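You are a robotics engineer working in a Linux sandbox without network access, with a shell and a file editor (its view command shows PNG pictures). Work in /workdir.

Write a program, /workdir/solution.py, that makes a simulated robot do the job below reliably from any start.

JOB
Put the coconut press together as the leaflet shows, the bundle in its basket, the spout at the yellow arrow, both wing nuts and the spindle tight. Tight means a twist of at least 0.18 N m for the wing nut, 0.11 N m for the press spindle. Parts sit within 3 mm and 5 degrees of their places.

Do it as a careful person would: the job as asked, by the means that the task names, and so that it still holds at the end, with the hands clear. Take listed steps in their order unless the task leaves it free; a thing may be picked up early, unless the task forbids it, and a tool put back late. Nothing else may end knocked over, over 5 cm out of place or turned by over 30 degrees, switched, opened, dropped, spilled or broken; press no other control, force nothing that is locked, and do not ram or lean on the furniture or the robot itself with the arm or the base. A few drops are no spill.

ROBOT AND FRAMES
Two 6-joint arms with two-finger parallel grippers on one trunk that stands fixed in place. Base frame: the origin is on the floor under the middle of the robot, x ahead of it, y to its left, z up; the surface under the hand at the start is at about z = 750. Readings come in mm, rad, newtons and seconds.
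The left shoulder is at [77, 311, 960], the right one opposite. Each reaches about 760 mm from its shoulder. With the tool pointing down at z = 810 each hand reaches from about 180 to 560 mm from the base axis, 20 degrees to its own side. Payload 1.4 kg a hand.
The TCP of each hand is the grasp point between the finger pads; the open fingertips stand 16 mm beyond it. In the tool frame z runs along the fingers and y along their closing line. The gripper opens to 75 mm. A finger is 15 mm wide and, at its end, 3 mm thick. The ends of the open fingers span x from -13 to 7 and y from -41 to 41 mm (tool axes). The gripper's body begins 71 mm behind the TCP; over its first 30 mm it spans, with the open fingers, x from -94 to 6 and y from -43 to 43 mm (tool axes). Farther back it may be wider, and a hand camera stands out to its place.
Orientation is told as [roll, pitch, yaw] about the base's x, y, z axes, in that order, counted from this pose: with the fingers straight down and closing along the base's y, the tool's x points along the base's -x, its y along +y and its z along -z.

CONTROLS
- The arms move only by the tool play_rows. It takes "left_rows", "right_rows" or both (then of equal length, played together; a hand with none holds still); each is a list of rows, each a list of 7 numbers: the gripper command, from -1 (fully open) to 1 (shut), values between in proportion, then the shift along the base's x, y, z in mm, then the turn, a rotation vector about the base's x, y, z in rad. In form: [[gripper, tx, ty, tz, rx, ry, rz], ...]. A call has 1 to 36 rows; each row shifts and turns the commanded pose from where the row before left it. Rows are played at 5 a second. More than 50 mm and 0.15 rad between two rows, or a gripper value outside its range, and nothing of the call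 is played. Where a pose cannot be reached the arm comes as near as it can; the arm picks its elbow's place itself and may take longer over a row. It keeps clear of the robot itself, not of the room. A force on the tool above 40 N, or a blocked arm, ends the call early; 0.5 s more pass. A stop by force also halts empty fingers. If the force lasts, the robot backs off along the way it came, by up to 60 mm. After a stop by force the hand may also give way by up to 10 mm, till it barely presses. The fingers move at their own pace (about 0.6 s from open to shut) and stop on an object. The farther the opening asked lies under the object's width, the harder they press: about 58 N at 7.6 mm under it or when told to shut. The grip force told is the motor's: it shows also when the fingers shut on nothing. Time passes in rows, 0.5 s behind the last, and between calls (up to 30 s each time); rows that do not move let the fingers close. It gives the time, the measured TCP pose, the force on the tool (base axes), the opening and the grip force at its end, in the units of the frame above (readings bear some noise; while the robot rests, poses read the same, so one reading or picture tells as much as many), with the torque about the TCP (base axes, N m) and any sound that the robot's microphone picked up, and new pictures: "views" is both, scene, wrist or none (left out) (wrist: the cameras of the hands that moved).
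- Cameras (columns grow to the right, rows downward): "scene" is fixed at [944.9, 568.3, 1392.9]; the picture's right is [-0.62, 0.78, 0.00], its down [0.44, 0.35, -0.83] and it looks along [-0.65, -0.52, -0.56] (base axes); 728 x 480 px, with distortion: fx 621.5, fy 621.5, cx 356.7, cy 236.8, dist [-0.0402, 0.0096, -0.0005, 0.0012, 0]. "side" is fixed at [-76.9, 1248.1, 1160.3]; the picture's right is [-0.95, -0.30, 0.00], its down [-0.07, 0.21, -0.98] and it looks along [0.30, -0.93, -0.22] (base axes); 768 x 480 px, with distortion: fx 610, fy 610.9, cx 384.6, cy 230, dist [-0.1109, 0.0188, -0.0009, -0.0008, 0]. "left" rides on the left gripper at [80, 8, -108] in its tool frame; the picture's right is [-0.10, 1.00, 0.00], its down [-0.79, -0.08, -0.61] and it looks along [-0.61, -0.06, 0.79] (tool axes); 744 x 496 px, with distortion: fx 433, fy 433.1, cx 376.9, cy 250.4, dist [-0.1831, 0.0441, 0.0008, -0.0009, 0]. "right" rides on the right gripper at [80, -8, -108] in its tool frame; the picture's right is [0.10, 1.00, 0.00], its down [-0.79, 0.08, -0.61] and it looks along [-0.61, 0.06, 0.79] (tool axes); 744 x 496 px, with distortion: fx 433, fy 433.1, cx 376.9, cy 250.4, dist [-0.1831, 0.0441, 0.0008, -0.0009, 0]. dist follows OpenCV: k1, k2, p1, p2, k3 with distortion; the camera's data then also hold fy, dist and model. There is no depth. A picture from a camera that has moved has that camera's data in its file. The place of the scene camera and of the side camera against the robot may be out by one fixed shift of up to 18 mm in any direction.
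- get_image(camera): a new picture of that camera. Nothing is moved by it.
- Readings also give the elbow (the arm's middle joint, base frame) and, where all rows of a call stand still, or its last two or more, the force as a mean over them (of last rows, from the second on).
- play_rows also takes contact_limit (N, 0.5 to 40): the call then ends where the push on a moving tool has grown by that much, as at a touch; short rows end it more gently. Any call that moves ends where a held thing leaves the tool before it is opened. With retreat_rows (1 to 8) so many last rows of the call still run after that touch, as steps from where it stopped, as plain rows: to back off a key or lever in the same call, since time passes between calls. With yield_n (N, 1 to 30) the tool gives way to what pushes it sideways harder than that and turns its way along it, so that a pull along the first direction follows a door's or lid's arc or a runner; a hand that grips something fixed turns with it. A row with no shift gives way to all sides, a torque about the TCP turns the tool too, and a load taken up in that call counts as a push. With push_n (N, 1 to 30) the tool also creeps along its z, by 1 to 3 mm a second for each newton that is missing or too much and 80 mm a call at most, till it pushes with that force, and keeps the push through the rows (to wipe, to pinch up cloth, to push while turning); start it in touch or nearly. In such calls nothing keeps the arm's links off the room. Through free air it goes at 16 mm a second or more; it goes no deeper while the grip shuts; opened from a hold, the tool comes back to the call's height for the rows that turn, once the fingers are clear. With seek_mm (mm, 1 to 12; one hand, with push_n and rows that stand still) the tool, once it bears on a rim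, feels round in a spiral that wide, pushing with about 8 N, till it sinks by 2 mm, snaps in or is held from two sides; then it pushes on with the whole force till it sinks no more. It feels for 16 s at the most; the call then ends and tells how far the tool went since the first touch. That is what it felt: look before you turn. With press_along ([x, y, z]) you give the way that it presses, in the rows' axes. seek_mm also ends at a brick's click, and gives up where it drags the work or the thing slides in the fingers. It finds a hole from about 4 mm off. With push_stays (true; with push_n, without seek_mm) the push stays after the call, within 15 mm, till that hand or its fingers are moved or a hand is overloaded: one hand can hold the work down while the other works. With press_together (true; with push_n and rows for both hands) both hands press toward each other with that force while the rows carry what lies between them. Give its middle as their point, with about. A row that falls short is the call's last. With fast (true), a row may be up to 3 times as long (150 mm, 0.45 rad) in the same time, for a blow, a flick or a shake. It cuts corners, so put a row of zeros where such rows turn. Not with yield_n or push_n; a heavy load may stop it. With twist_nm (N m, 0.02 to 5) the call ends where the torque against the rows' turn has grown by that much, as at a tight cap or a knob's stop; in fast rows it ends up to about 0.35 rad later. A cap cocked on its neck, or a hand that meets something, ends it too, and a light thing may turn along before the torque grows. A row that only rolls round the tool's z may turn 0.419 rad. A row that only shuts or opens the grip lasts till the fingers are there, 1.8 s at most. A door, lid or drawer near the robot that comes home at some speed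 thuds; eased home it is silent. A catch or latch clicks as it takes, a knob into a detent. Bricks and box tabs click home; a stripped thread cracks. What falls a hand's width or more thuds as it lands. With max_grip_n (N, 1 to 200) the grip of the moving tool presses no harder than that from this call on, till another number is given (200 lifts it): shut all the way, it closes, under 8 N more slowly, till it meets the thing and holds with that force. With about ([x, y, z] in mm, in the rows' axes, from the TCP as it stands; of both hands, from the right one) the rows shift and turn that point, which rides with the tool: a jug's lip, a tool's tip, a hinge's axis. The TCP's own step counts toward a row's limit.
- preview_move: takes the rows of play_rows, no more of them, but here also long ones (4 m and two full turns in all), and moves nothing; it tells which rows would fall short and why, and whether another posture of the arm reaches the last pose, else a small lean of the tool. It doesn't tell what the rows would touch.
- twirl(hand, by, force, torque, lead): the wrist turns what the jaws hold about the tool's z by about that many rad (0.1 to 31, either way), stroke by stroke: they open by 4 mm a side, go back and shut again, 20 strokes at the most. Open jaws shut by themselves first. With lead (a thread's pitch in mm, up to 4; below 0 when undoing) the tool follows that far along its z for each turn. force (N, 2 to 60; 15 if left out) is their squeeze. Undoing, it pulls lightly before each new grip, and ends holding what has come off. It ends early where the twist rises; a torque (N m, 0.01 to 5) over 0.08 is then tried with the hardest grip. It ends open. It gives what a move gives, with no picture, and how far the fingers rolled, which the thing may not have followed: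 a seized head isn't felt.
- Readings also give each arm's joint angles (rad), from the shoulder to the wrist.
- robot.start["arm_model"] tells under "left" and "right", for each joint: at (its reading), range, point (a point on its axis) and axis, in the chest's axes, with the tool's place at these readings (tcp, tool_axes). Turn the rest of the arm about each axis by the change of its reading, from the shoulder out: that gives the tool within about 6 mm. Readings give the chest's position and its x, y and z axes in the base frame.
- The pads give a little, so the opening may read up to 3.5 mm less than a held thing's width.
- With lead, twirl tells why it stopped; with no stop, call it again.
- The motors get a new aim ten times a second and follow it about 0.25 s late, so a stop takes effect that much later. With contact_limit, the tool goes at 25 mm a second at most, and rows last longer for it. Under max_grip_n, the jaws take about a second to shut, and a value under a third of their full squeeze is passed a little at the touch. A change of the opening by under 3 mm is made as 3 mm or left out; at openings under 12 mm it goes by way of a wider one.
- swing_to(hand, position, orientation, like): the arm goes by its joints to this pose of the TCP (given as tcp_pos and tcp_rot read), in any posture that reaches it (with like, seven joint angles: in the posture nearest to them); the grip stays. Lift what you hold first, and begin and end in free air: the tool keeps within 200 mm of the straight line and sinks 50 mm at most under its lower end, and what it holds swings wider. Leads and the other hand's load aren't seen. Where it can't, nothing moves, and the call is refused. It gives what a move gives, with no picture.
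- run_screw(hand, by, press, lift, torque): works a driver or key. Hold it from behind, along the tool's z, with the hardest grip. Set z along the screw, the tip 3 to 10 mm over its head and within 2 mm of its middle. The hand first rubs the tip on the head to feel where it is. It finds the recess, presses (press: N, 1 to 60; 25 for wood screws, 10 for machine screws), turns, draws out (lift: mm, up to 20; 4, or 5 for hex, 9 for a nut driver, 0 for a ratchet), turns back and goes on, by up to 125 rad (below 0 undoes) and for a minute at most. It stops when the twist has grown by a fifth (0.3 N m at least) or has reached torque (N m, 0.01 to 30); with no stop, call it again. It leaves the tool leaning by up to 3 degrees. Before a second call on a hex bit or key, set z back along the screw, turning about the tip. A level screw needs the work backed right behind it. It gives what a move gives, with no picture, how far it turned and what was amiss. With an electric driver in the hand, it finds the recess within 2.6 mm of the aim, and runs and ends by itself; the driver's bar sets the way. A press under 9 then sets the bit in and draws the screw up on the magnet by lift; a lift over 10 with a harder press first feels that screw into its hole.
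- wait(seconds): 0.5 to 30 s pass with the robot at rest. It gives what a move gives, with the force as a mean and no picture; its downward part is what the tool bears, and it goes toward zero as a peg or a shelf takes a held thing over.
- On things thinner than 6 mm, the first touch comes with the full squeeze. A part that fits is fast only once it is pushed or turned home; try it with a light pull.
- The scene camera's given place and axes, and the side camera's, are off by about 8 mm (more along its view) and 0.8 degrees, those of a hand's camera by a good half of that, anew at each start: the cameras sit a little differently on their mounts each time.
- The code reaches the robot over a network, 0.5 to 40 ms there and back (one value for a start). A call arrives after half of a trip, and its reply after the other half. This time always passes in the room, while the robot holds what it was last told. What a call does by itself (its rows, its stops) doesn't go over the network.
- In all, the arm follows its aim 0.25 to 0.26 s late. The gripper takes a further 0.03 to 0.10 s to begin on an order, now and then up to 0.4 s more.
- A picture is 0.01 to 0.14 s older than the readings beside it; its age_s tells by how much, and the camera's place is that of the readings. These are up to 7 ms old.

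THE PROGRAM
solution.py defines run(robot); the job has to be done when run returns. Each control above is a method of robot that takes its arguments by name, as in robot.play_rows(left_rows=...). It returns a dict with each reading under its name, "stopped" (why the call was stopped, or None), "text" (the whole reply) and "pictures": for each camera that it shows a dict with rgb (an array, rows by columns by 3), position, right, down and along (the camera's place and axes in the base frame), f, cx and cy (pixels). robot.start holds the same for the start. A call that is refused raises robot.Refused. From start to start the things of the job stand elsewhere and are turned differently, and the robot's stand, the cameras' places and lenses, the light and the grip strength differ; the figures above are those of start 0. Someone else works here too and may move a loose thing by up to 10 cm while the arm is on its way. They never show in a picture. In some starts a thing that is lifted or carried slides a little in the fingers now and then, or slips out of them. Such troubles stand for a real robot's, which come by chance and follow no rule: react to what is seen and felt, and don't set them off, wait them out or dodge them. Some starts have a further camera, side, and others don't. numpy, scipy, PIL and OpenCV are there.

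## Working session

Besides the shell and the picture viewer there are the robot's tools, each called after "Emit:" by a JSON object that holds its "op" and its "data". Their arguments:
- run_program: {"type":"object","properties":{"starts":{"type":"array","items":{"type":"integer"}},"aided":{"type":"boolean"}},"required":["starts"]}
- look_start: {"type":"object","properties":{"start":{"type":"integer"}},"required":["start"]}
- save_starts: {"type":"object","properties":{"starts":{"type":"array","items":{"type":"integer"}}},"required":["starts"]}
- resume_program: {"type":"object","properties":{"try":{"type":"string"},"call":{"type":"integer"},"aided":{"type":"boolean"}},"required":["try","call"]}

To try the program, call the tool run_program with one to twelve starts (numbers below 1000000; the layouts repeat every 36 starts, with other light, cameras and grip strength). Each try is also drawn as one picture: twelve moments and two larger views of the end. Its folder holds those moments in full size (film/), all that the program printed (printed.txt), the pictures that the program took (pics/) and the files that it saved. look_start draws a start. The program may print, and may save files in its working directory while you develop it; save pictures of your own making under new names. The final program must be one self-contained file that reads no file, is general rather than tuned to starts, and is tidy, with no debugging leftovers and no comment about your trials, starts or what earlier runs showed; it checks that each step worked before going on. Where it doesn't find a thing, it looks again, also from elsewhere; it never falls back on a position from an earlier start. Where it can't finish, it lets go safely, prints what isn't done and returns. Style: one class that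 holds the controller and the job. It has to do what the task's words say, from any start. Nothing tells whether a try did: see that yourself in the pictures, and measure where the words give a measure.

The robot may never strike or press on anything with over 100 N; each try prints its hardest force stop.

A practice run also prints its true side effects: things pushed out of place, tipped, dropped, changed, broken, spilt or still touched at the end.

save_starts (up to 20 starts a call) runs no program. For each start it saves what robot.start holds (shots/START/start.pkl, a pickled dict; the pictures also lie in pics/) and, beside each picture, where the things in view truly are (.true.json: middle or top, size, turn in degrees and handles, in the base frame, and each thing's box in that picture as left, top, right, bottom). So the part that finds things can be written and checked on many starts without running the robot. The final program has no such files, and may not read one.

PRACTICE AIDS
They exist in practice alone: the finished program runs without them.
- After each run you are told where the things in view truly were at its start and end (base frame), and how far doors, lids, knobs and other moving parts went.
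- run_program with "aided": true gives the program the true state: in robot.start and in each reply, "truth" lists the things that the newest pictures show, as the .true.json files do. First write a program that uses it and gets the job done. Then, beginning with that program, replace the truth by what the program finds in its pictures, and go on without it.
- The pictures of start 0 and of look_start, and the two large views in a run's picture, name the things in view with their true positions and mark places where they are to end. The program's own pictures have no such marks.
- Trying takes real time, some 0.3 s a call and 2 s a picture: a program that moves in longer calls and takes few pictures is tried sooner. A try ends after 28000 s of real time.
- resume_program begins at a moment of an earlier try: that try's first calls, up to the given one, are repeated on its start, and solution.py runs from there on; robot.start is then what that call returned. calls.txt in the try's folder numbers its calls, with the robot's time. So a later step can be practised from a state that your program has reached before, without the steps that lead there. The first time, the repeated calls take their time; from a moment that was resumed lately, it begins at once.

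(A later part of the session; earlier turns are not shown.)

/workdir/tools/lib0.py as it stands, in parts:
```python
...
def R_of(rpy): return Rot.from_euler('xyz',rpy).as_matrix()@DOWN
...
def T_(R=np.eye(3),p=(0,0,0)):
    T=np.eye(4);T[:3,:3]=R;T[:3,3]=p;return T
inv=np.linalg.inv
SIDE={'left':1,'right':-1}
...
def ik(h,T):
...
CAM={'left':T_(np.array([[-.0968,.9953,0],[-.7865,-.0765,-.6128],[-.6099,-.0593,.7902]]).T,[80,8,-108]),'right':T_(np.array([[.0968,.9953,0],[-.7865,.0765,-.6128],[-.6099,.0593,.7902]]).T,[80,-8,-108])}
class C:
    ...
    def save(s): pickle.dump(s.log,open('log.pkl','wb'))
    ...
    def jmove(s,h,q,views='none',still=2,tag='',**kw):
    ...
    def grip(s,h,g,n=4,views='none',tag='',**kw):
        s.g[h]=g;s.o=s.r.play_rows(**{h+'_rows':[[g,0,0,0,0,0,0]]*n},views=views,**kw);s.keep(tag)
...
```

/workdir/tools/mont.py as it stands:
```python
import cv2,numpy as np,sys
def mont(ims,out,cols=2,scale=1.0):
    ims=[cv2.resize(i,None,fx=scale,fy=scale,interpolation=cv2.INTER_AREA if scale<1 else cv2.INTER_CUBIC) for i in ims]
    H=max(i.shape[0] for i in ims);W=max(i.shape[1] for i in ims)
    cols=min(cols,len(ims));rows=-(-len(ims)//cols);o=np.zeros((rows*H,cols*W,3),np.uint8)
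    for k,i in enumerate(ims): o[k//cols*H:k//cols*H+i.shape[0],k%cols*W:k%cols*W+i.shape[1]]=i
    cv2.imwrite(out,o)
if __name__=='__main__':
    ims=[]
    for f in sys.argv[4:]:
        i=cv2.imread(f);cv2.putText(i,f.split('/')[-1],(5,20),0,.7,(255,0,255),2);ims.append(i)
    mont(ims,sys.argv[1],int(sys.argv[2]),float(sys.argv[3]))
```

View /workdir/tmp/a.png

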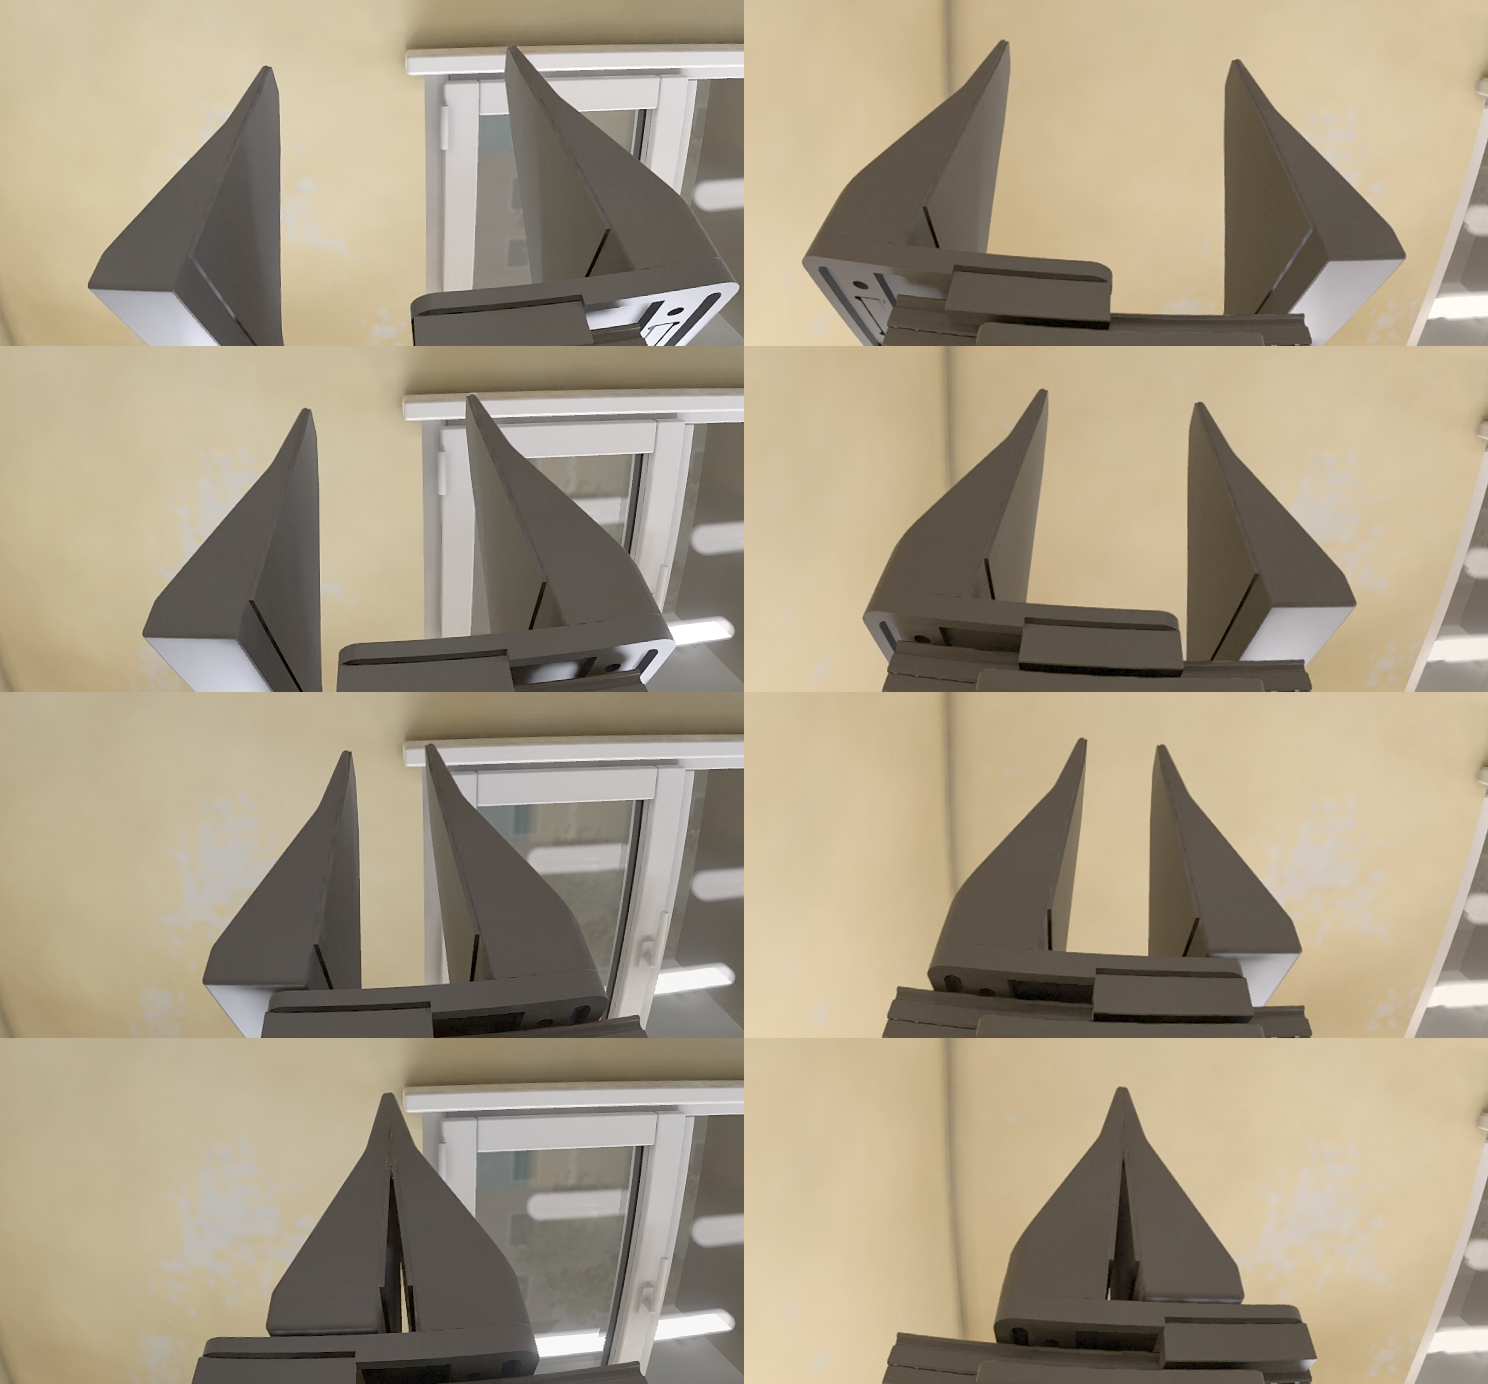

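```bash
cd /workdir; cat > tools/t.py <<'E'
import pickle,cv2,sys
from mont import mont
L=pickle.load(open('/workdir/runs/005_start1/log.pkl','rb'))
ims=[o['pictures'][o['tag'][5:]]['rgb'][...,::-1] for o in L if o['tag'].startswith('base')]
mont([ims[i] for i in (0,4,21,25)],'/workdir/tmp/a.png')
E
cd tools; python3 t.py
```

```text
(no output)
```

View /workdir/tmp/a.png

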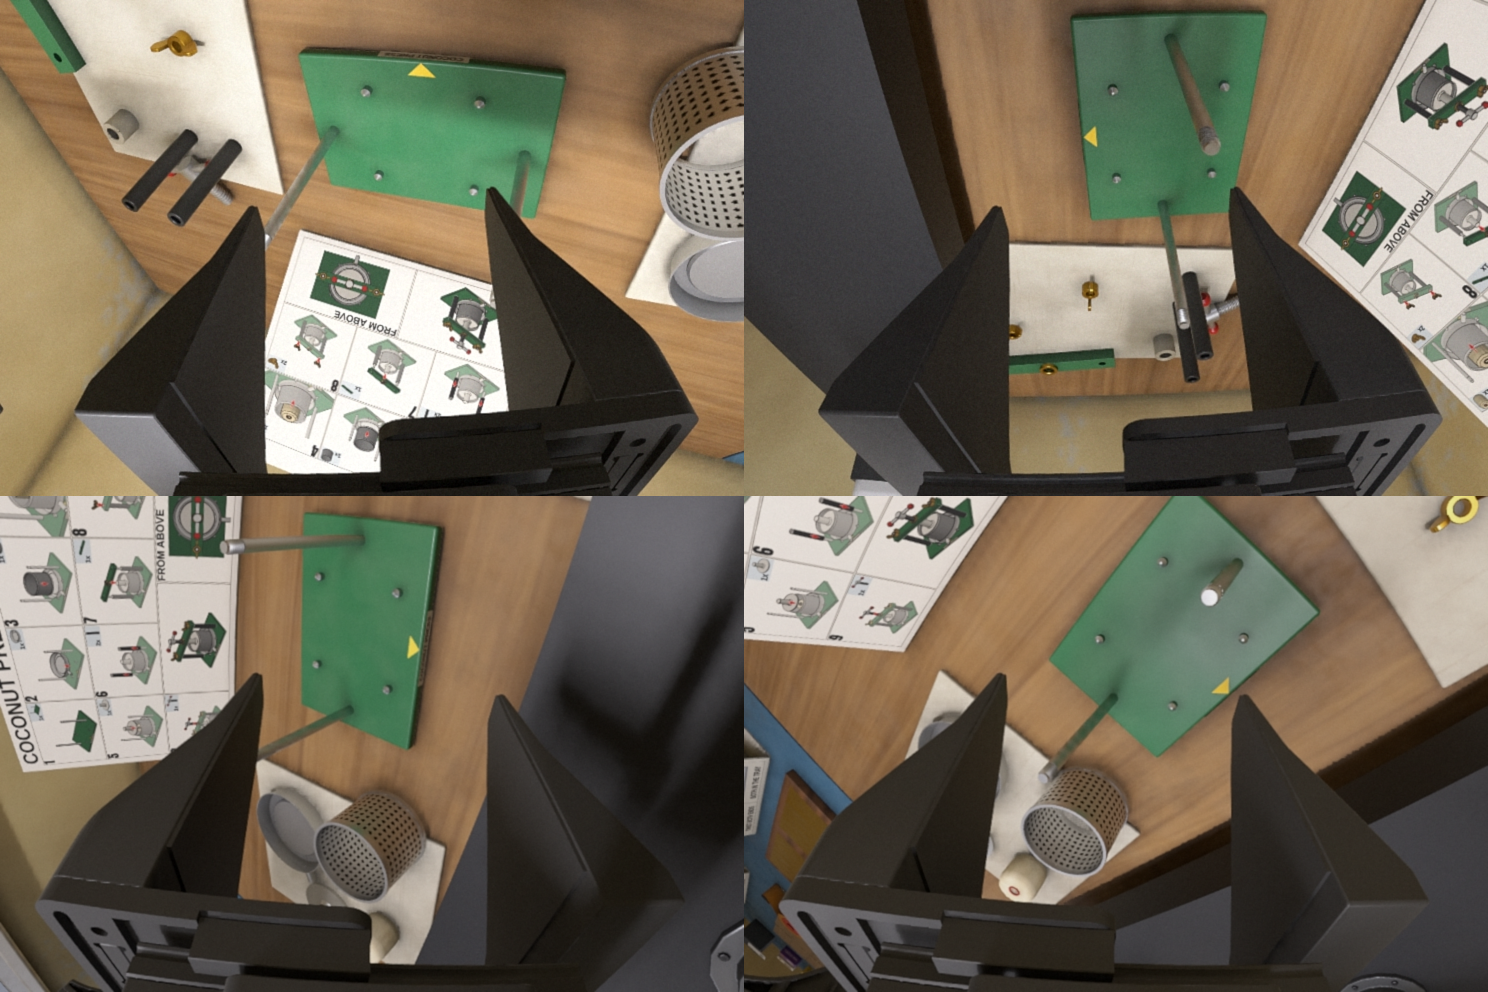

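```bash
mkdir -p /workdir/src; cd /workdir; cat > src/a_geom.py <<'E'
from types import SimpleNamespace as Record

import cv2
import numpy as np
from scipy.spatial import ConvexHull
from scipy.spatial.transform import Rotation

norm = np.linalg.norm
X, Y, Z = np.eye(3)


# ---------------------------------------------------------------- poses (4 x 4, mm and rad)

def unit(v):
    return v / np.maximum(norm(v, axis=-1, keepdims=True), 1e-9)


def turn(vector):
    return Rotation.from_rotvec(vector).as_matrix()


def turn_of(matrix):
    return Rotation.from_matrix(matrix).as_rotvec()


def pose(at=(0, 0, 0), axes=np.eye(3)):
    at, axes = np.asarray(at, float), np.asarray(axes, float)
    T = np.zeros(np.broadcast_shapes(at.shape[:-1], axes.shape[:-2]) + (4, 4))
    T[..., :3, :3], T[..., :3, 3], T[..., 3, 3] = axes, at, 1
    return T


def spun(vector):
    return pose(axes=turn(vector))


def inverse(T):
    return np.linalg.inv(T)


def carry(T, points):
    return np.asarray(points, float) @ T[:3, :3].T + T[:3, 3]


def nudged(T, step):
    """T shifted by step[:3] and turned about its own origin by step[3:], both in the outer axes."""
    return pose(T[:3, 3] + step[:3], turn(step[3:]) @ T[:3, :3])


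def step_between(A, B):
    return np.r_[B[:3, 3] - A[:3, 3], turn_of(B[:3, :3] @ A[:3, :3].T)]


def turn_onto(a, b):
    """The shortest turn that takes direction a to direction b."""
    return unit(np.cross(a, b)) * np.arctan2(norm(np.cross(a, b)), a @ b)


def wrapped(angle):
    return (angle + np.pi) % (2 * np.pi) - np.pi


def yaw_of(T):
    return np.arctan2(T[1, 0], T[0, 0])


def lean_of(T):
    return np.arccos(np.clip(T[2, 2], -1, 1))


# ---------------------------------------------------------------- solids

def drum(radius, low, high, paint, bore=0., top=None, at=np.eye(4)):
    """A cylinder or cone along z: x^2 + y^2 <= a + b z + c z^2."""
    slope = 0. if top is None else (top - radius) / (high - low)
    start = radius - slope * low
    return Record(kind='drum', paint=paint, at=at, back=inverse(at), low=low, high=high, bore=bore, slope=slope,
                  start=start, quadric=(start ** 2, 2 * start * slope, slope ** 2))


def ball(radius, middle, paint):
    return Record(kind='ball', paint=paint, at=pose(middle), back=inverse(pose(middle)), low=-radius, high=radius,
                  bore=0., quadric=(radius ** 2, 0., -1.))


def hull(corners, paint):
    corners = np.array(corners, float)
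    mesh = ConvexHull(corners)
    planes = mesh.equations
    creases = [corners[np.delete(mesh.simplices[i], k)] for i, around in enumerate(mesh.neighbors)
               for k, j in enumerate(around) if i < j and planes[i, :3] @ planes[j, :3] < .94]
    return Record(kind='hull', paint=paint, corners=corners, creases=np.array(creases),
                  planes=planes[np.unique(planes.round(3) + 0., axis=0, return_index=True)[1]])


def block(xs, ys, zs, paint):
    return hull([(x, y, z) for x in xs for y in ys for z in zs], paint)


def distance(solid, points):
    """Signed distance from the points to a solid; beside a hull's edges it errs on the short side."""
    if solid.kind == 'hull':
        return (points @ solid.planes[:, :3].T + solid.planes[:, 3]).max(-1)
    p = carry(solid.back, points)
    if solid.kind == 'ball':
        return norm(p, axis=-1) - solid.high
    r, z = np.hypot(p[..., 0], p[..., 1]), p[..., 2]
    across = r - solid.start - solid.slope * np.clip(z, solid.low, solid.high)
    if solid.bore:
        across = np.maximum(across, solid.bore - r)
    along = np.maximum(solid.low - z, z - solid.high)
    return np.minimum(np.maximum(across, along), 0) + np.hypot(np.maximum(across, 0), np.maximum(along, 0))


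def first_hit(solid, eye, rays):
    """How far each unit ray from the eye goes before it meets the solid (inf if it does not)."""
    with np.errstate(divide='ignore', invalid='ignore'):
        if solid.kind == 'hull':
            rate = rays @ solid.planes[:, :3].T
            t = -(solid.planes[:, :3] @ eye + solid.planes[:, 3]) / rate
            enter, leave = np.where(rate < 0, t, -np.inf).max(1), np.where(rate >= 0, t, np.inf).min(1)
            return np.where((enter < leave) & (enter > 0), enter, np.inf)
        e, d = carry(solid.back, eye), rays @ solid.back[:3, :3].T
        a, b, c = solid.quadric
        t0, t1 = (solid.low - e[2]) / d[:, 2], (solid.high - e[2]) / d[:, 2]
        enter, leave = np.maximum(np.minimum(t0, t1), 0), np.maximum(t0, t1)
        A0, B0, C0 = d[:, 0] ** 2 + d[:, 1] ** 2, d[:, :2] @ e[:2], e[:2] @ e[:2]
        A, B, C = A0 - c * d[:, 2] ** 2, B0 - (b / 2 + c * e[2]) * d[:, 2], C0 - a - b * e[2] - c * e[2] ** 2
        t = np.where((A * enter + 2 * B) * enter + C <= 0, enter, (-B - np.sqrt(B * B - A * C)) / A)
        good = t >= enter
        if solid.bore:
            C0 = C0 - solid.bore ** 2
            t = np.where((A0 * t + 2 * B0) * t + C0 < 0, (np.sqrt(B0 * B0 - A0 * C0) - B0) / A0, t)
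        return np.where(good & (t <= leave), t, np.inf)


def along_lines(lines, spacing):
    """Points and tangents along straight lines given by their two ends."""
    span = lines[:, 1] - lines[:, 0]
    counts = np.maximum(np.round(norm(span, axis=1) / spacing), 1).astype(int)
    which = np.repeat(np.arange(len(lines)), counts)
    share = (np.arange(len(which)) - (np.cumsum(counts) - counts)[which] + .5) / counts[which]
    return lines[which, 0] + share[:, None] * span[which], unit(span)[which]


def along_circle(radius, z, spacing):
    count = max(int(2 * np.pi * radius / spacing), 8)
    c, s = np.cos(np.arange(count) * 2 * np.pi / count), np.sin(np.arange(count) * 2 * np.pi / count)
    return np.stack([radius * c, radius * s, z + 0 * c], 1), np.stack([-s, c, 0 * c], 1)


def contour(solid, eye, spacing):
    """Points and tangents of a solid's creases and of its outline as seen from the eye."""
    if solid.kind == 'hull':
        return along_lines(solid.creases, spacing)
    e = carry(solid.back, eye)
    if solid.kind == 'ball':
        ahead = solid.high ** 2 / norm(e)
        frame = solid.at @ spun(turn_onto(Z, unit(e)))
        pieces = [along_circle(np.sqrt(max(solid.high ** 2 - ahead ** 2, 0)), ahead, spacing)]
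    else:
        frame = solid.at
        ends = [(solid.start + solid.slope * z, z) for z in (solid.low, solid.high)]
        pieces = [along_circle(r, z, spacing) for outer, z in ends for r in (outer, solid.bore) if r > 1]
        cosine = (solid.start + solid.slope * e[2]) / max(np.hypot(e[0], e[1]), 1e-6)
        if abs(cosine) < 1:
            sides = np.arctan2(e[1], e[0]) + np.arccos(cosine) * np.array([1, -1])
            pieces.append(along_lines(np.array([[(r * np.cos(a), r * np.sin(a), z) for r, z in ends]
                                                for a in sides]), spacing))
    points, tangents = (np.concatenate(part) for part in zip(*pieces))
    return carry(frame, points), tangents @ frame[:3, :3].T


# ---------------------------------------------------------------- cameras

def to_pixels(lens, points):
    """Pixels of points given in the camera's frame; what is behind it lands far outside the picture."""
    fx, fy, cx, cy, k1, k2, p1, p2, k3 = lens
    depth = np.maximum(points[..., 2], 1e-3)
    x, y = np.clip(points[..., 0] / depth, -3, 3), np.clip(points[..., 1] / depth, -3, 3)
    rr = np.minimum(x * x + y * y, 2.2)
    gain = 1 + rr * (k1 + rr * (k2 + rr * k3))
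    return np.stack([fx * (x * gain + 2 * p1 * x * y + p2 * (rr + 2 * x * x)) + cx,
                     fy * (y * gain + 2 * p2 * x * y + p1 * (rr + 2 * y * y)) + cy], -1)


def to_rays(lens, pixels):
    pixels = np.asarray(pixels, float)
    rays = np.concatenate([(pixels - lens[2:4]) / lens[:2], np.ones(pixels.shape[:-1] + (1,))], -1)
    for _ in range(12):
        rays[..., :2] += (pixels - to_pixels(lens, rays)) / lens[:2]
    return unit(rays)


def lens_of(picture):
    return np.r_[picture['f'], picture.get('fy', picture['f']), picture['cx'], picture['cy'],
                 picture.get('dist', np.zeros(5))]


def told_pose(picture):
    axes = np.array([picture['right'], picture['down'], picture['along']]).T
    return pose(picture['position'], turn(turn_of(axes)))


def sample(image, pixels):
    flat = np.asarray(pixels, np.float32).reshape(-1, 2)
    padded = np.resize(flat, (-(-len(flat) // 512), 512, 2))
    values = cv2.remap(image, padded, None, cv2.INTER_LINEAR, borderMode=cv2.BORDER_REPLICATE)
    return values.reshape((-1,) + image.shape[2:])[:len(flat)].reshape(np.shape(pixels)[:-1] + image.shape[2:])

E
cat > tools/t.py <<'E'
import pickle,sys
sys.path.insert(0,'/workdir/src')
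from a_geom import *
from mont import mont
np.set_printoptions(precision=1,suppress=True)
L=pickle.load(open('/workdir/runs/005_start1/log.pkl','rb'))
P=[o['pictures'][o['tag'][5:]] for o in L if o['tag'].startswith('base')]
p=P[0];lens=lens_of(p)
r=to_rays(lens,[(300,51),(565,71),(536,217),(326,190)])
ok,rv,tv=cv2.solvePnP(np.array([(105,-75,0),(-105,-75,0),(-105,75,0),(105,75,0.)]),(r[:,:2]/r[:,2:]).copy(),np.eye(3),None)
T=inverse(pose(tv.ravel(),turn(rv.ravel())));print(T[:3,3])
for px in [(366,90),(479,101),(379,174),(473,188),(422,63),(408,75),(436,77),(334,131),(525,155)]:
    d=T[:3,:3]@to_rays(lens,px);print(px,T[:3,3]-d*T[2,3]/d[2])
L=pickle.load(open('/workdir/runs/003_start0/log.pkl','rb')) if 0 else None
a=cv2.imread('/workdir/runs/003_start0/pics/002_left.png')[::-1,::-1]
b=cv2.imread('/workdir/runs/004_start0/pics/005_left.png');c=cv2.imread('/workdir/runs/004_start0/pics/010_right.png');d=cv2.imread('/workdir/runs/004_start0/pics/011_right.png');e=cv2.imread('/workdir/runs/004_start0/pics/013_right.png')
mont([a[385:495,290:400],b[130:240,80:220],c[300:420,630:744],d[165:290,315:450],e[30:160,310:450],e[140:270,290:430]],'/workdir/tmp/a.png',3,3.6)
E
cd tools; python3 t.py
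```

```text
[ -66.6 -215.1  314.3]
(366, 90) [ 50.3 -43.    0. ]
(479, 101) [-43.5 -41.4   0. ]
(379, 174) [46.2 46.2  0. ]
(473, 188) [-44.9  48.6   0. ]
(422, 63) [  2.2 -69.9   0. ]
(408, 75) [ 13.6 -58.9   0. ]
(436, 77) [ -8.8 -58.9   0. ]
(334, 131) [86.   1.2  0. ]
(525, 155) [-86.1   4.6   0. ]
```

View /workdir/tmp/a.png

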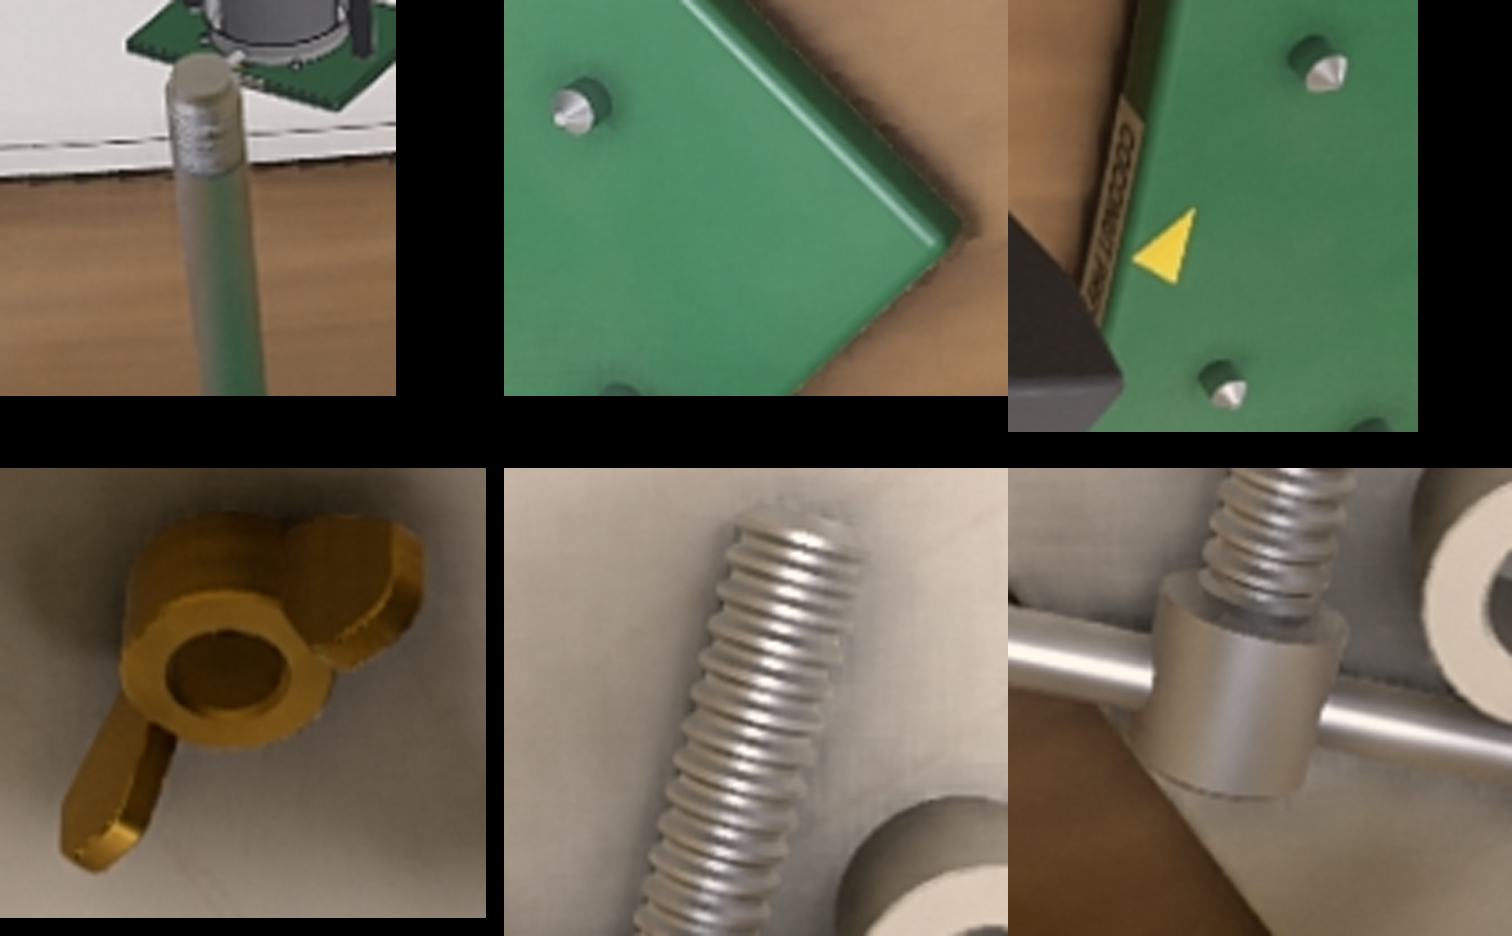

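```bash
cd /workdir/tools; cat > t.py <<'E'
import pickle,sys
sys.path.insert(0,'/workdir/src')
from a_geom import *
from lib0 import CAM,SIDE
np.set_printoptions(precision=1,suppress=True)
img=np.full((900,1500,3),255,np.uint8)
cols=[(255,0,0),(0,160,0),(0,0,255),(0,160,200),(200,0,200),(0,0,0)];k=0
for s in (0,1,11):
  L=pickle.load(open(f'/workdir/runs/005_start{s}/log.pkl','rb'))
  for h in SIDE:
    O=[o for o in L if o['tag']=='grip_'+h][:3]
    th=np.radians(np.arange(10,64,.25));v=np.arange(-1.3,1.3,.001)
    d=np.stack([-np.cos(th)[:,None]+0*v,SIDE[h]*v+0*th[:,None],np.sin(th)[:,None]+0*v],-1)
    E=[]
    for o in O:
        p=o['pictures'][h];px=to_pixels(lens_of(p),d@CAM[h][:3,:3]);g=sample(p['rgb'].astype(np.float32),px).mean(-1)
        e=np.full((len(th),4),np.nan)
        for i in range(len(th)):
            m=(g[i]<85)&(px[i,:,0]>0)&(px[i,:,0]<744);t=np.flatnonzero(np.diff(m.astype(int)))
            if len(t)==4: e[i]=np.where(px[i,t,1]<494,v[t]+.0005,np.nan)
            elif len(t)==2 and v[t[1]]-v[t[0]]>.5: e[i,[0,3]]=np.where(px[i,t,1]<494,v[t]+.0005,np.nan)
        E.append(e)
    E=np.array(E);w=np.array([o[h+'_grip_width']/2 for o in O])
    for j in range(4):
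        sg=-1 if j<2 else 1
        rho=sg*(w[0]-w[2])/(E[0,:,j]-E[2,:,j]);P=np.stack([80-rho*np.cos(th),sg*(8+rho*E[0,:,j])-w[0],-108+rho*np.sin(th)],1)
        P=P[np.isfinite(P).all(1)&(abs(P)<200).all(1)]
        if j==0: print(s,h,P[-3:].mean(0))
        for p in P:
            cv2.circle(img,(int(550+p[0]*7),int(650+p[2]*7)),2,cols[k],-1)
            cv2.circle(img,(int(1100+sg*(p[1]+10)*7),int(650+p[2]*7)),2,cols[k],-1)
    k+=1
for z in range(-90,31,10): cv2.line(img,(0,650+z*7),(1500,650+z*7),(200,200,200));cv2.putText(img,str(z),(0,650+z*7),0,.5,0)
for x in range(-70,31,10): cv2.line(img,(550+x*7,0),(550+x*7,900),(200,200,200));cv2.putText(img,str(x),(550+x*7,890),0,.5,0)
for y in range(0,31,10):
  for sg in (1,-1): u=1100+sg*(y+10)*7;cv2.line(img,(u,0),(u,900),(200,200,200));cv2.putText(img,str(y),(u,890),0,.5,0)
cv2.imwrite('../tmp/a.png',img)
E
python3 t.py; cat > e3.py <<'E'
def run(robot):
    c=C(robot)
    c.jmove('right',ik('right',T_(R_of([0,0,0]),[330,-170,985])))
    best=None;rng=np.random.default_rng(0)
    for _ in range(30000):
        R=Rot.random(random_state=rng).as_matrix();Tc=T_(R)@CAM['left'];d=Tc[:3,:3]@[0,-.3,1];d/=np.linalg.norm(d)
        T=T_(R,np.array([374,-170,1060])-430*d-Tc[:3,3]);q=ik('left',T)
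        if ok(q,.1) and T[2,3]>1000:
            s=abs(d[2])+abs(d[0])*.5+(1-abs(Tc[2,0]))*3
            if best is None or s<best[0]: best=(s,q,T)
    print(best)
    c.jmove('left',ik('left',T_(R_of([0,-.8,0]),[330,350,1100])))
    c.jmove('left',best[1])
    q=ik('right',c.cmd['right'])
    for a in (-1.57,-.8,0,.8,1.57):
        c.jmove('right',q+[0,0,0,0,0,a]);c.grip('left',-1,1,'wrist',tag='hand')
    c.grip('right',1);c.grip('left',-1,1,'wrist',tag='hand')
    c.jmove('right',q);c.grip('left',-1,1,'wrist',tag='hand')
    c.grip('right',-1)
    q=ik('right',T_(R_of([0,-.3,0]),[380,-250,980]));c.jmove('right',q)
    for st,n in ((.004,14),(-.004,22),(.03,3),(-.03,3)):
        for i in range(n):
            q=q+st*np.array([1,1,-1,1,1,1]);c.jmove('right',q,still=0,tag='step')
    c.save()
E
cat lib0.py e3.py > ../solution.py
```

```text
0 left [ 8.7 -0.1 -2. ]
0 right [ 7.1  5.1 -3.3]
1 left [  3.3 -16.2  20. ]
1 right [nan nan nan]
11 left [nan nan nan]
11 right [-110.6   50.7  -21.1]/workdir/tools/t.py:26: RuntimeWarning: divide by zero encountered in divide
  rho=sg*(w[0]-w[2])/(E[0,:,j]-E[2,:,j]);P=np.stack([80-rho*np.cos(th),sg*(8+rho*E[0,:,j])-w[0],-108+rho*np.sin(th)],1)
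/workdir/tools/t.py:28: RuntimeWarning: Mean of empty slice.
  if j==0: print(s,h,P[-3:].mean(0))
numpy/_core/_methods.py:136: RuntimeWarning: invalid value encountered in divide
  ret = um.true_divide(
```

View /workdir/tmp/a.png

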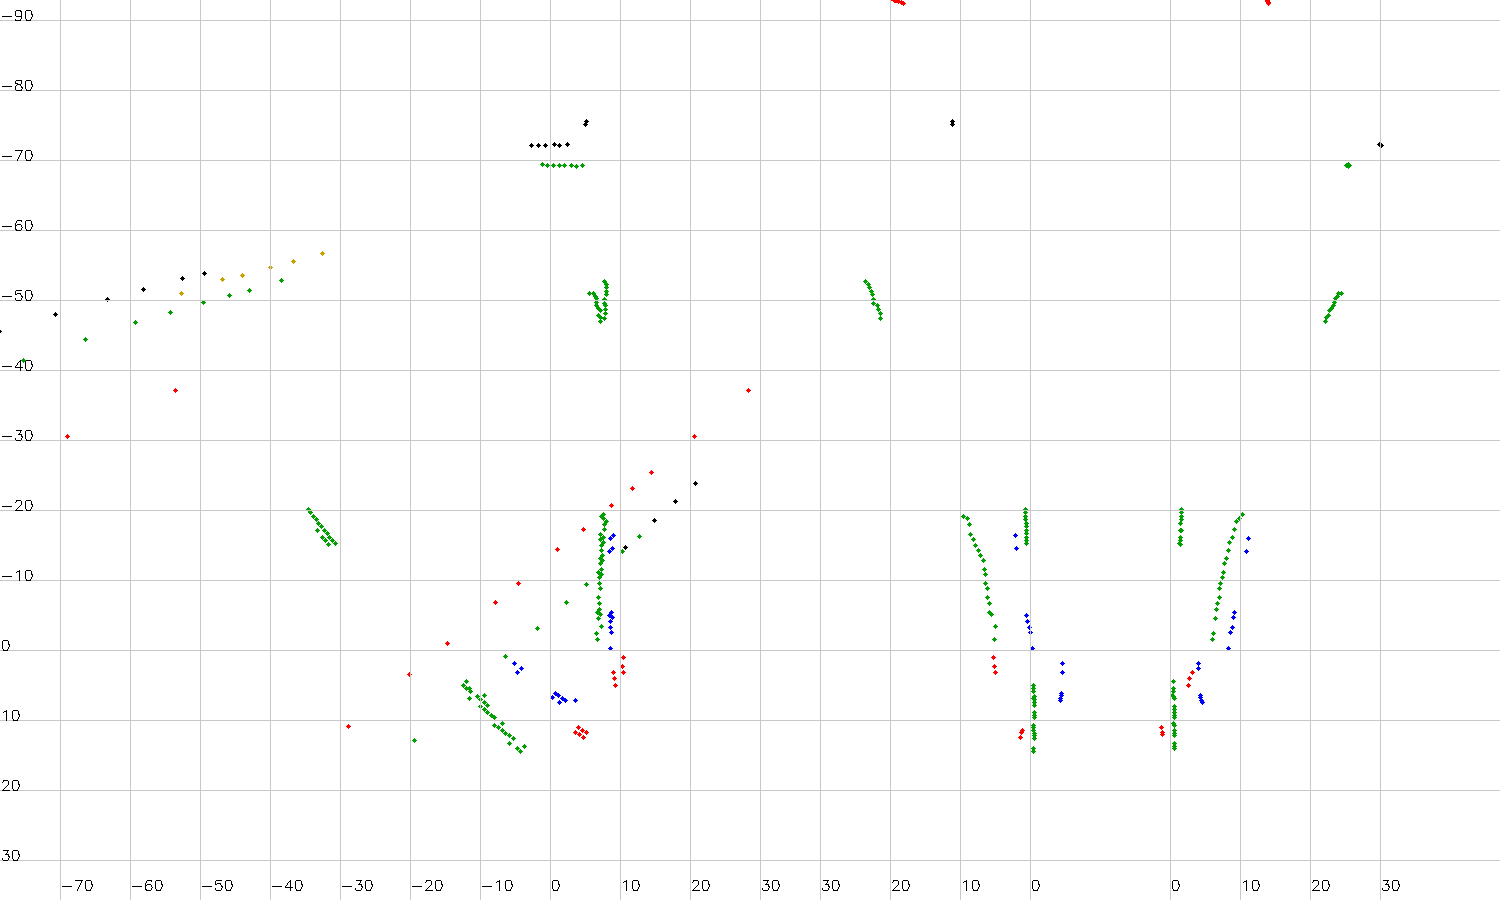

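Emit:
{"op": "run_program", "data": {"starts": [0], "aided": true}}

```text
start 0: the program ran to its end; ended at 65 s after 61 calls; force stops 0; side effects: none; picture: runs/006_start0/film.png
truly, at the start (base frame, mm): press base middle [390.0, 26.0, 830.0], turned 18.0 degrees; spouted drip pan middle [469.0, 241.0, 770.0], turned -70.0 degrees; punched press basket middle [294.0, 282.0, 795.0], turned 101.0 degrees; grated coconut bundle middle [225.0, 395.0, 784.0], turned -132.0 degrees; pressing plate middle [405.0, 471.0, 783.0], turned 98.0 degrees; spacer tube middle [461.0, -179.0, 815.0], turned -83.0 degrees; spacer tube middle [469.0, -239.0, 815.0], turned -83.0 degrees; cross beam middle [527.0, -202.0, 770.0], turned -79.0 degrees; wing nut middle [269.0, -248.0, 770.0], turned -149.0 degrees; wing nut middle [280.0, -373.0, 770.0], turned 165.0 degrees; press spindle middle [454.0, -357.0, 769.0], turned 51.0 degrees; coconut press parts board middle [384.0, 326.0, 754.0], turned -86.0 degrees; coconut press parts board middle [383.0, -275.0, 769.0], turned -83.0 degrees
truly, at the end (base frame, mm): press base middle [390.0, 26.0, 830.0], turned 18.0 degrees; spouted drip pan middle [469.0, 241.0, 770.0], turned -70.0 degrees; punched press basket middle [294.0, 282.0, 795.0], turned 101.0 degrees; grated coconut bundle middle [225.0, 395.0, 784.0], turned -132.0 degrees; pressing plate middle [405.0, 471.0, 783.0], turned 98.0 degrees; spacer tube middle [461.0, -179.0, 815.0], turned -83.0 degrees; spacer tube middle [469.0, -239.0, 815.0], turned -83.0 degrees; cross beam middle [527.0, -202.0, 770.0], turned -79.0 degrees; wing nut middle [269.0, -248.0, 770.0], turned -149.0 degrees; wing nut middle [280.0, -373.0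, 770.0], turned 165.0 degrees; press spindle middle [454.0, -357.0, 769.0], turned 51.0 degrees; coconut press parts board middle [383.0, -275.0, 769.0], turned -83.0 degrees; coconut press parts board middle [384.0, 326.0, 754.0], turned -86.0 degrees; coconut press leaflet middle [700.0, 16.0, 883.0], turned -90.0 degrees
(np.float64(0.059168910536663226), array([ 0.155, -0.302,  2.937, -1.204,  0.51 , -1.518]), array([[   0.935,   -0.089,    0.343,  342.067],
       [   0.347,    0.04 ,   -0.937,  130.672],
       [   0.07 ,    0.995,    0.069, 1051.967],
       [   0.   ,    0.   ,    0.   ,    1.   ]]))
```

```bash
cd /workdir/tools; cat > t.py <<'E'
import pickle,sys
sys.path.insert(0,'/workdir/src')
from a_geom import *
from lib0 import *
from mont import mont
L=pickle.load(open('/workdir/runs/006_start0/log.pkl','rb'))
ims=[o['pictures']['left']['rgb'][...,::-1] for o in L if o['tag']=='hand']
ims=[np.rot90((255*(i/255.)**.6).astype(np.uint8)[0:260,230:520]) for i in ims]
mont([ims[i] for i in (0,1,2,4,5,6)],'/workdir/tmp/a.png',3,2)
np.set_printoptions(precision=1,suppress=True)
S=[o for o in L if o['tag']=='step'];q0=ik('right',S[0]['cmd']['right'])
for o in S[::2]:
    q=ik('right',T_(R_of(o['right_tcp_rot']),o['right_tcp_pos']));qc=ik('right',o['cmd']['right'])
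    print(o['t'],round((qc-q0)[0]*1000),(q-qc)*1000,(np.delete(o['right_joint angles'],2)-qc)*1000,o['right_ft_force'],o['right_wrist_torque'])
E
python3 t.py
```

```text
36.2 0 [-1.8  4.4 -0.8  3.8 -9.7 -3.3] [-0.5  3.   1.8  1.1 -8.5 -1.5] [0.4, 0.7, 0.7] [-0.01, 0.03, -0.02]
37.6 8 [-1.7 -4.2  8.2 -0.6 -4.4 -1.5] [-2.5 -5.   7.8 -0.9 -4.5 -1.5] [1.2, -0.8, 0.1] [0.01, 0.05, 0.01]
39.1 16 [-0.4 -8.3  9.3 -1.8 -2.6 -5. ] [-0.5 -9.  10.8 -1.9 -3.5 -5.5] [-1.8, -1.1, -1.7] [0.01, -0.03, 0.04]
40.5 24 [-1.8 -7.4  7.1 -4.3 -4.4 -6.5] [-1.5 -9.   7.8 -4.9 -4.5 -6.5] [-0.8, 0.0, -0.5] [0.03, 0.01, 0.05]
41.9 32 [-3.2 -7.6  9.  -2.8 -8.1 -2.8] [-2.5 -6.   6.8 -2.9 -7.5 -2.5] [-2.2, -0.9, -0.9] [0.01, 0.02, 0.08]
43.3 40 [ -5.2 -10.1  11.3 -10.2  -8.8  -9.8] [ -5.5  -9.   11.8 -10.9  -8.5  -8.5] [-2.4, -1.6, -0.2] [0.07, 0.0, 0.03]
44.8 48 [-2.6 -6.9  7.5 -4.2 -2.8 -4.8] [-2.5 -6.   7.8 -2.9 -4.5 -6.5] [-2.6, -1.4, -1.1] [0.02, -0.02, 0.05]
46.2 48 [ 2.  -4.   4.  -1.2 -2.1 -0.2] [ 2.5 -6.   5.8 -2.9 -2.5 -1.5] [-0.8, -0.6, -1.1] [0.01, -0.02, -0.01]
47.6 40 [ 4.   2.7 -2.5  6.2  4.9  3.9] [ 3.5  2.  -0.2  5.1  3.5  3.5] [-0.1, -0.1, -0.5] [0.0, 0.03, -0.04]
49.0 32 [ 4.5  9.5 -9.6  8.8  7.   0.4] [ 4.5 10.  -8.2  8.1  8.5  0.5] [2.1, 1.4, 0.7] [-0.01, 0.01, 0.0]
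50.4 24 [ 6.7 10.  -6.8  7.5 10.8  7.4] [ 7.5 11.  -8.2  7.1 10.5  7.5] [2.5, 1.0, 0.4] [-0.03, -0.01, -0.01]
51.9 16 [  6.4  13.5 -10.4   8.9  12.3   2.1] [  6.5  15.  -12.2  10.1  11.5   1.5] [1.9, 0.9, 1.1] [-0.04, 0.02, 0.0]
53.3 8 [ 1.4 11.7 -6.7  7.9  3.2  5.9] [ 0.5 13.  -8.2  9.1  2.5  5.5] [-0.1, -0.6, -0.1] [-0.01, 0.01, -0.03]
54.7 0 [ 8.2 11.5 -7.   6.  10.9  6.4] [ 8.5 12.  -7.2  7.1 12.5  6.5] [1.8, -0.2, -0.2] [-0.01, 0.04, 0.0]
56.1 -8 [ 4.2  8.1 -4.9  4.3  7.4  0.6] [ 4.5  8.  -3.2  4.1  7.5  0.5] [1.8, 1.0, 0.9] [-0.02, 0.04, 0.0]
57.5 -16 [ 5.9  9.3 -5.6  6.1 10.5  6. ] [ 5.5 11.  -6.2  7.1 10.5  7.5] [1.2, 1.1, 1.7] [-0.02, 0.0, -0.06]
59.0 -24 [ 8.  12.1 -4.5  4.  10.7  2.4] [ 8.5 13.  -5.2  5.1  9.5  2.5] [1.1, -0.2, 0.1] [-0.04, 0.01, -0.04]
60.4 -32 [ 4.6  4.5 -2.4  4.8  5.4  1. ] [ 3.5  6.  -4.2  6.1  3.5  0.5] [3.0, 0.7, 1.3] [-0.06, 0.0, -0.04]
61.8 -6 [-4.8 -9.3  7.9 -3.1 -8.2 -4.7] [ -4.5 -10.    7.8  -4.9  -8.5  -2.5] [0.1, -0.3, -0.4] [0.0, -0.01, 0.03]
63.3 54 [-1.3 -9.7 12.4 -9.7 -6.9 -5.5] [ -1.5 -11.   11.8  -8.9  -6.5  -7.5] [-0.9, -0.8, -0.9] [0.01, 0.01, 0.0]
64.8 -6 [ 6.   4.7  1.4 -0.3  7.1  4.1] [5.5 6.  0.8 0.1 7.5 4.5] [2.3, 0.9, 0.5] [-0.04, 0.06, -0.05]
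```

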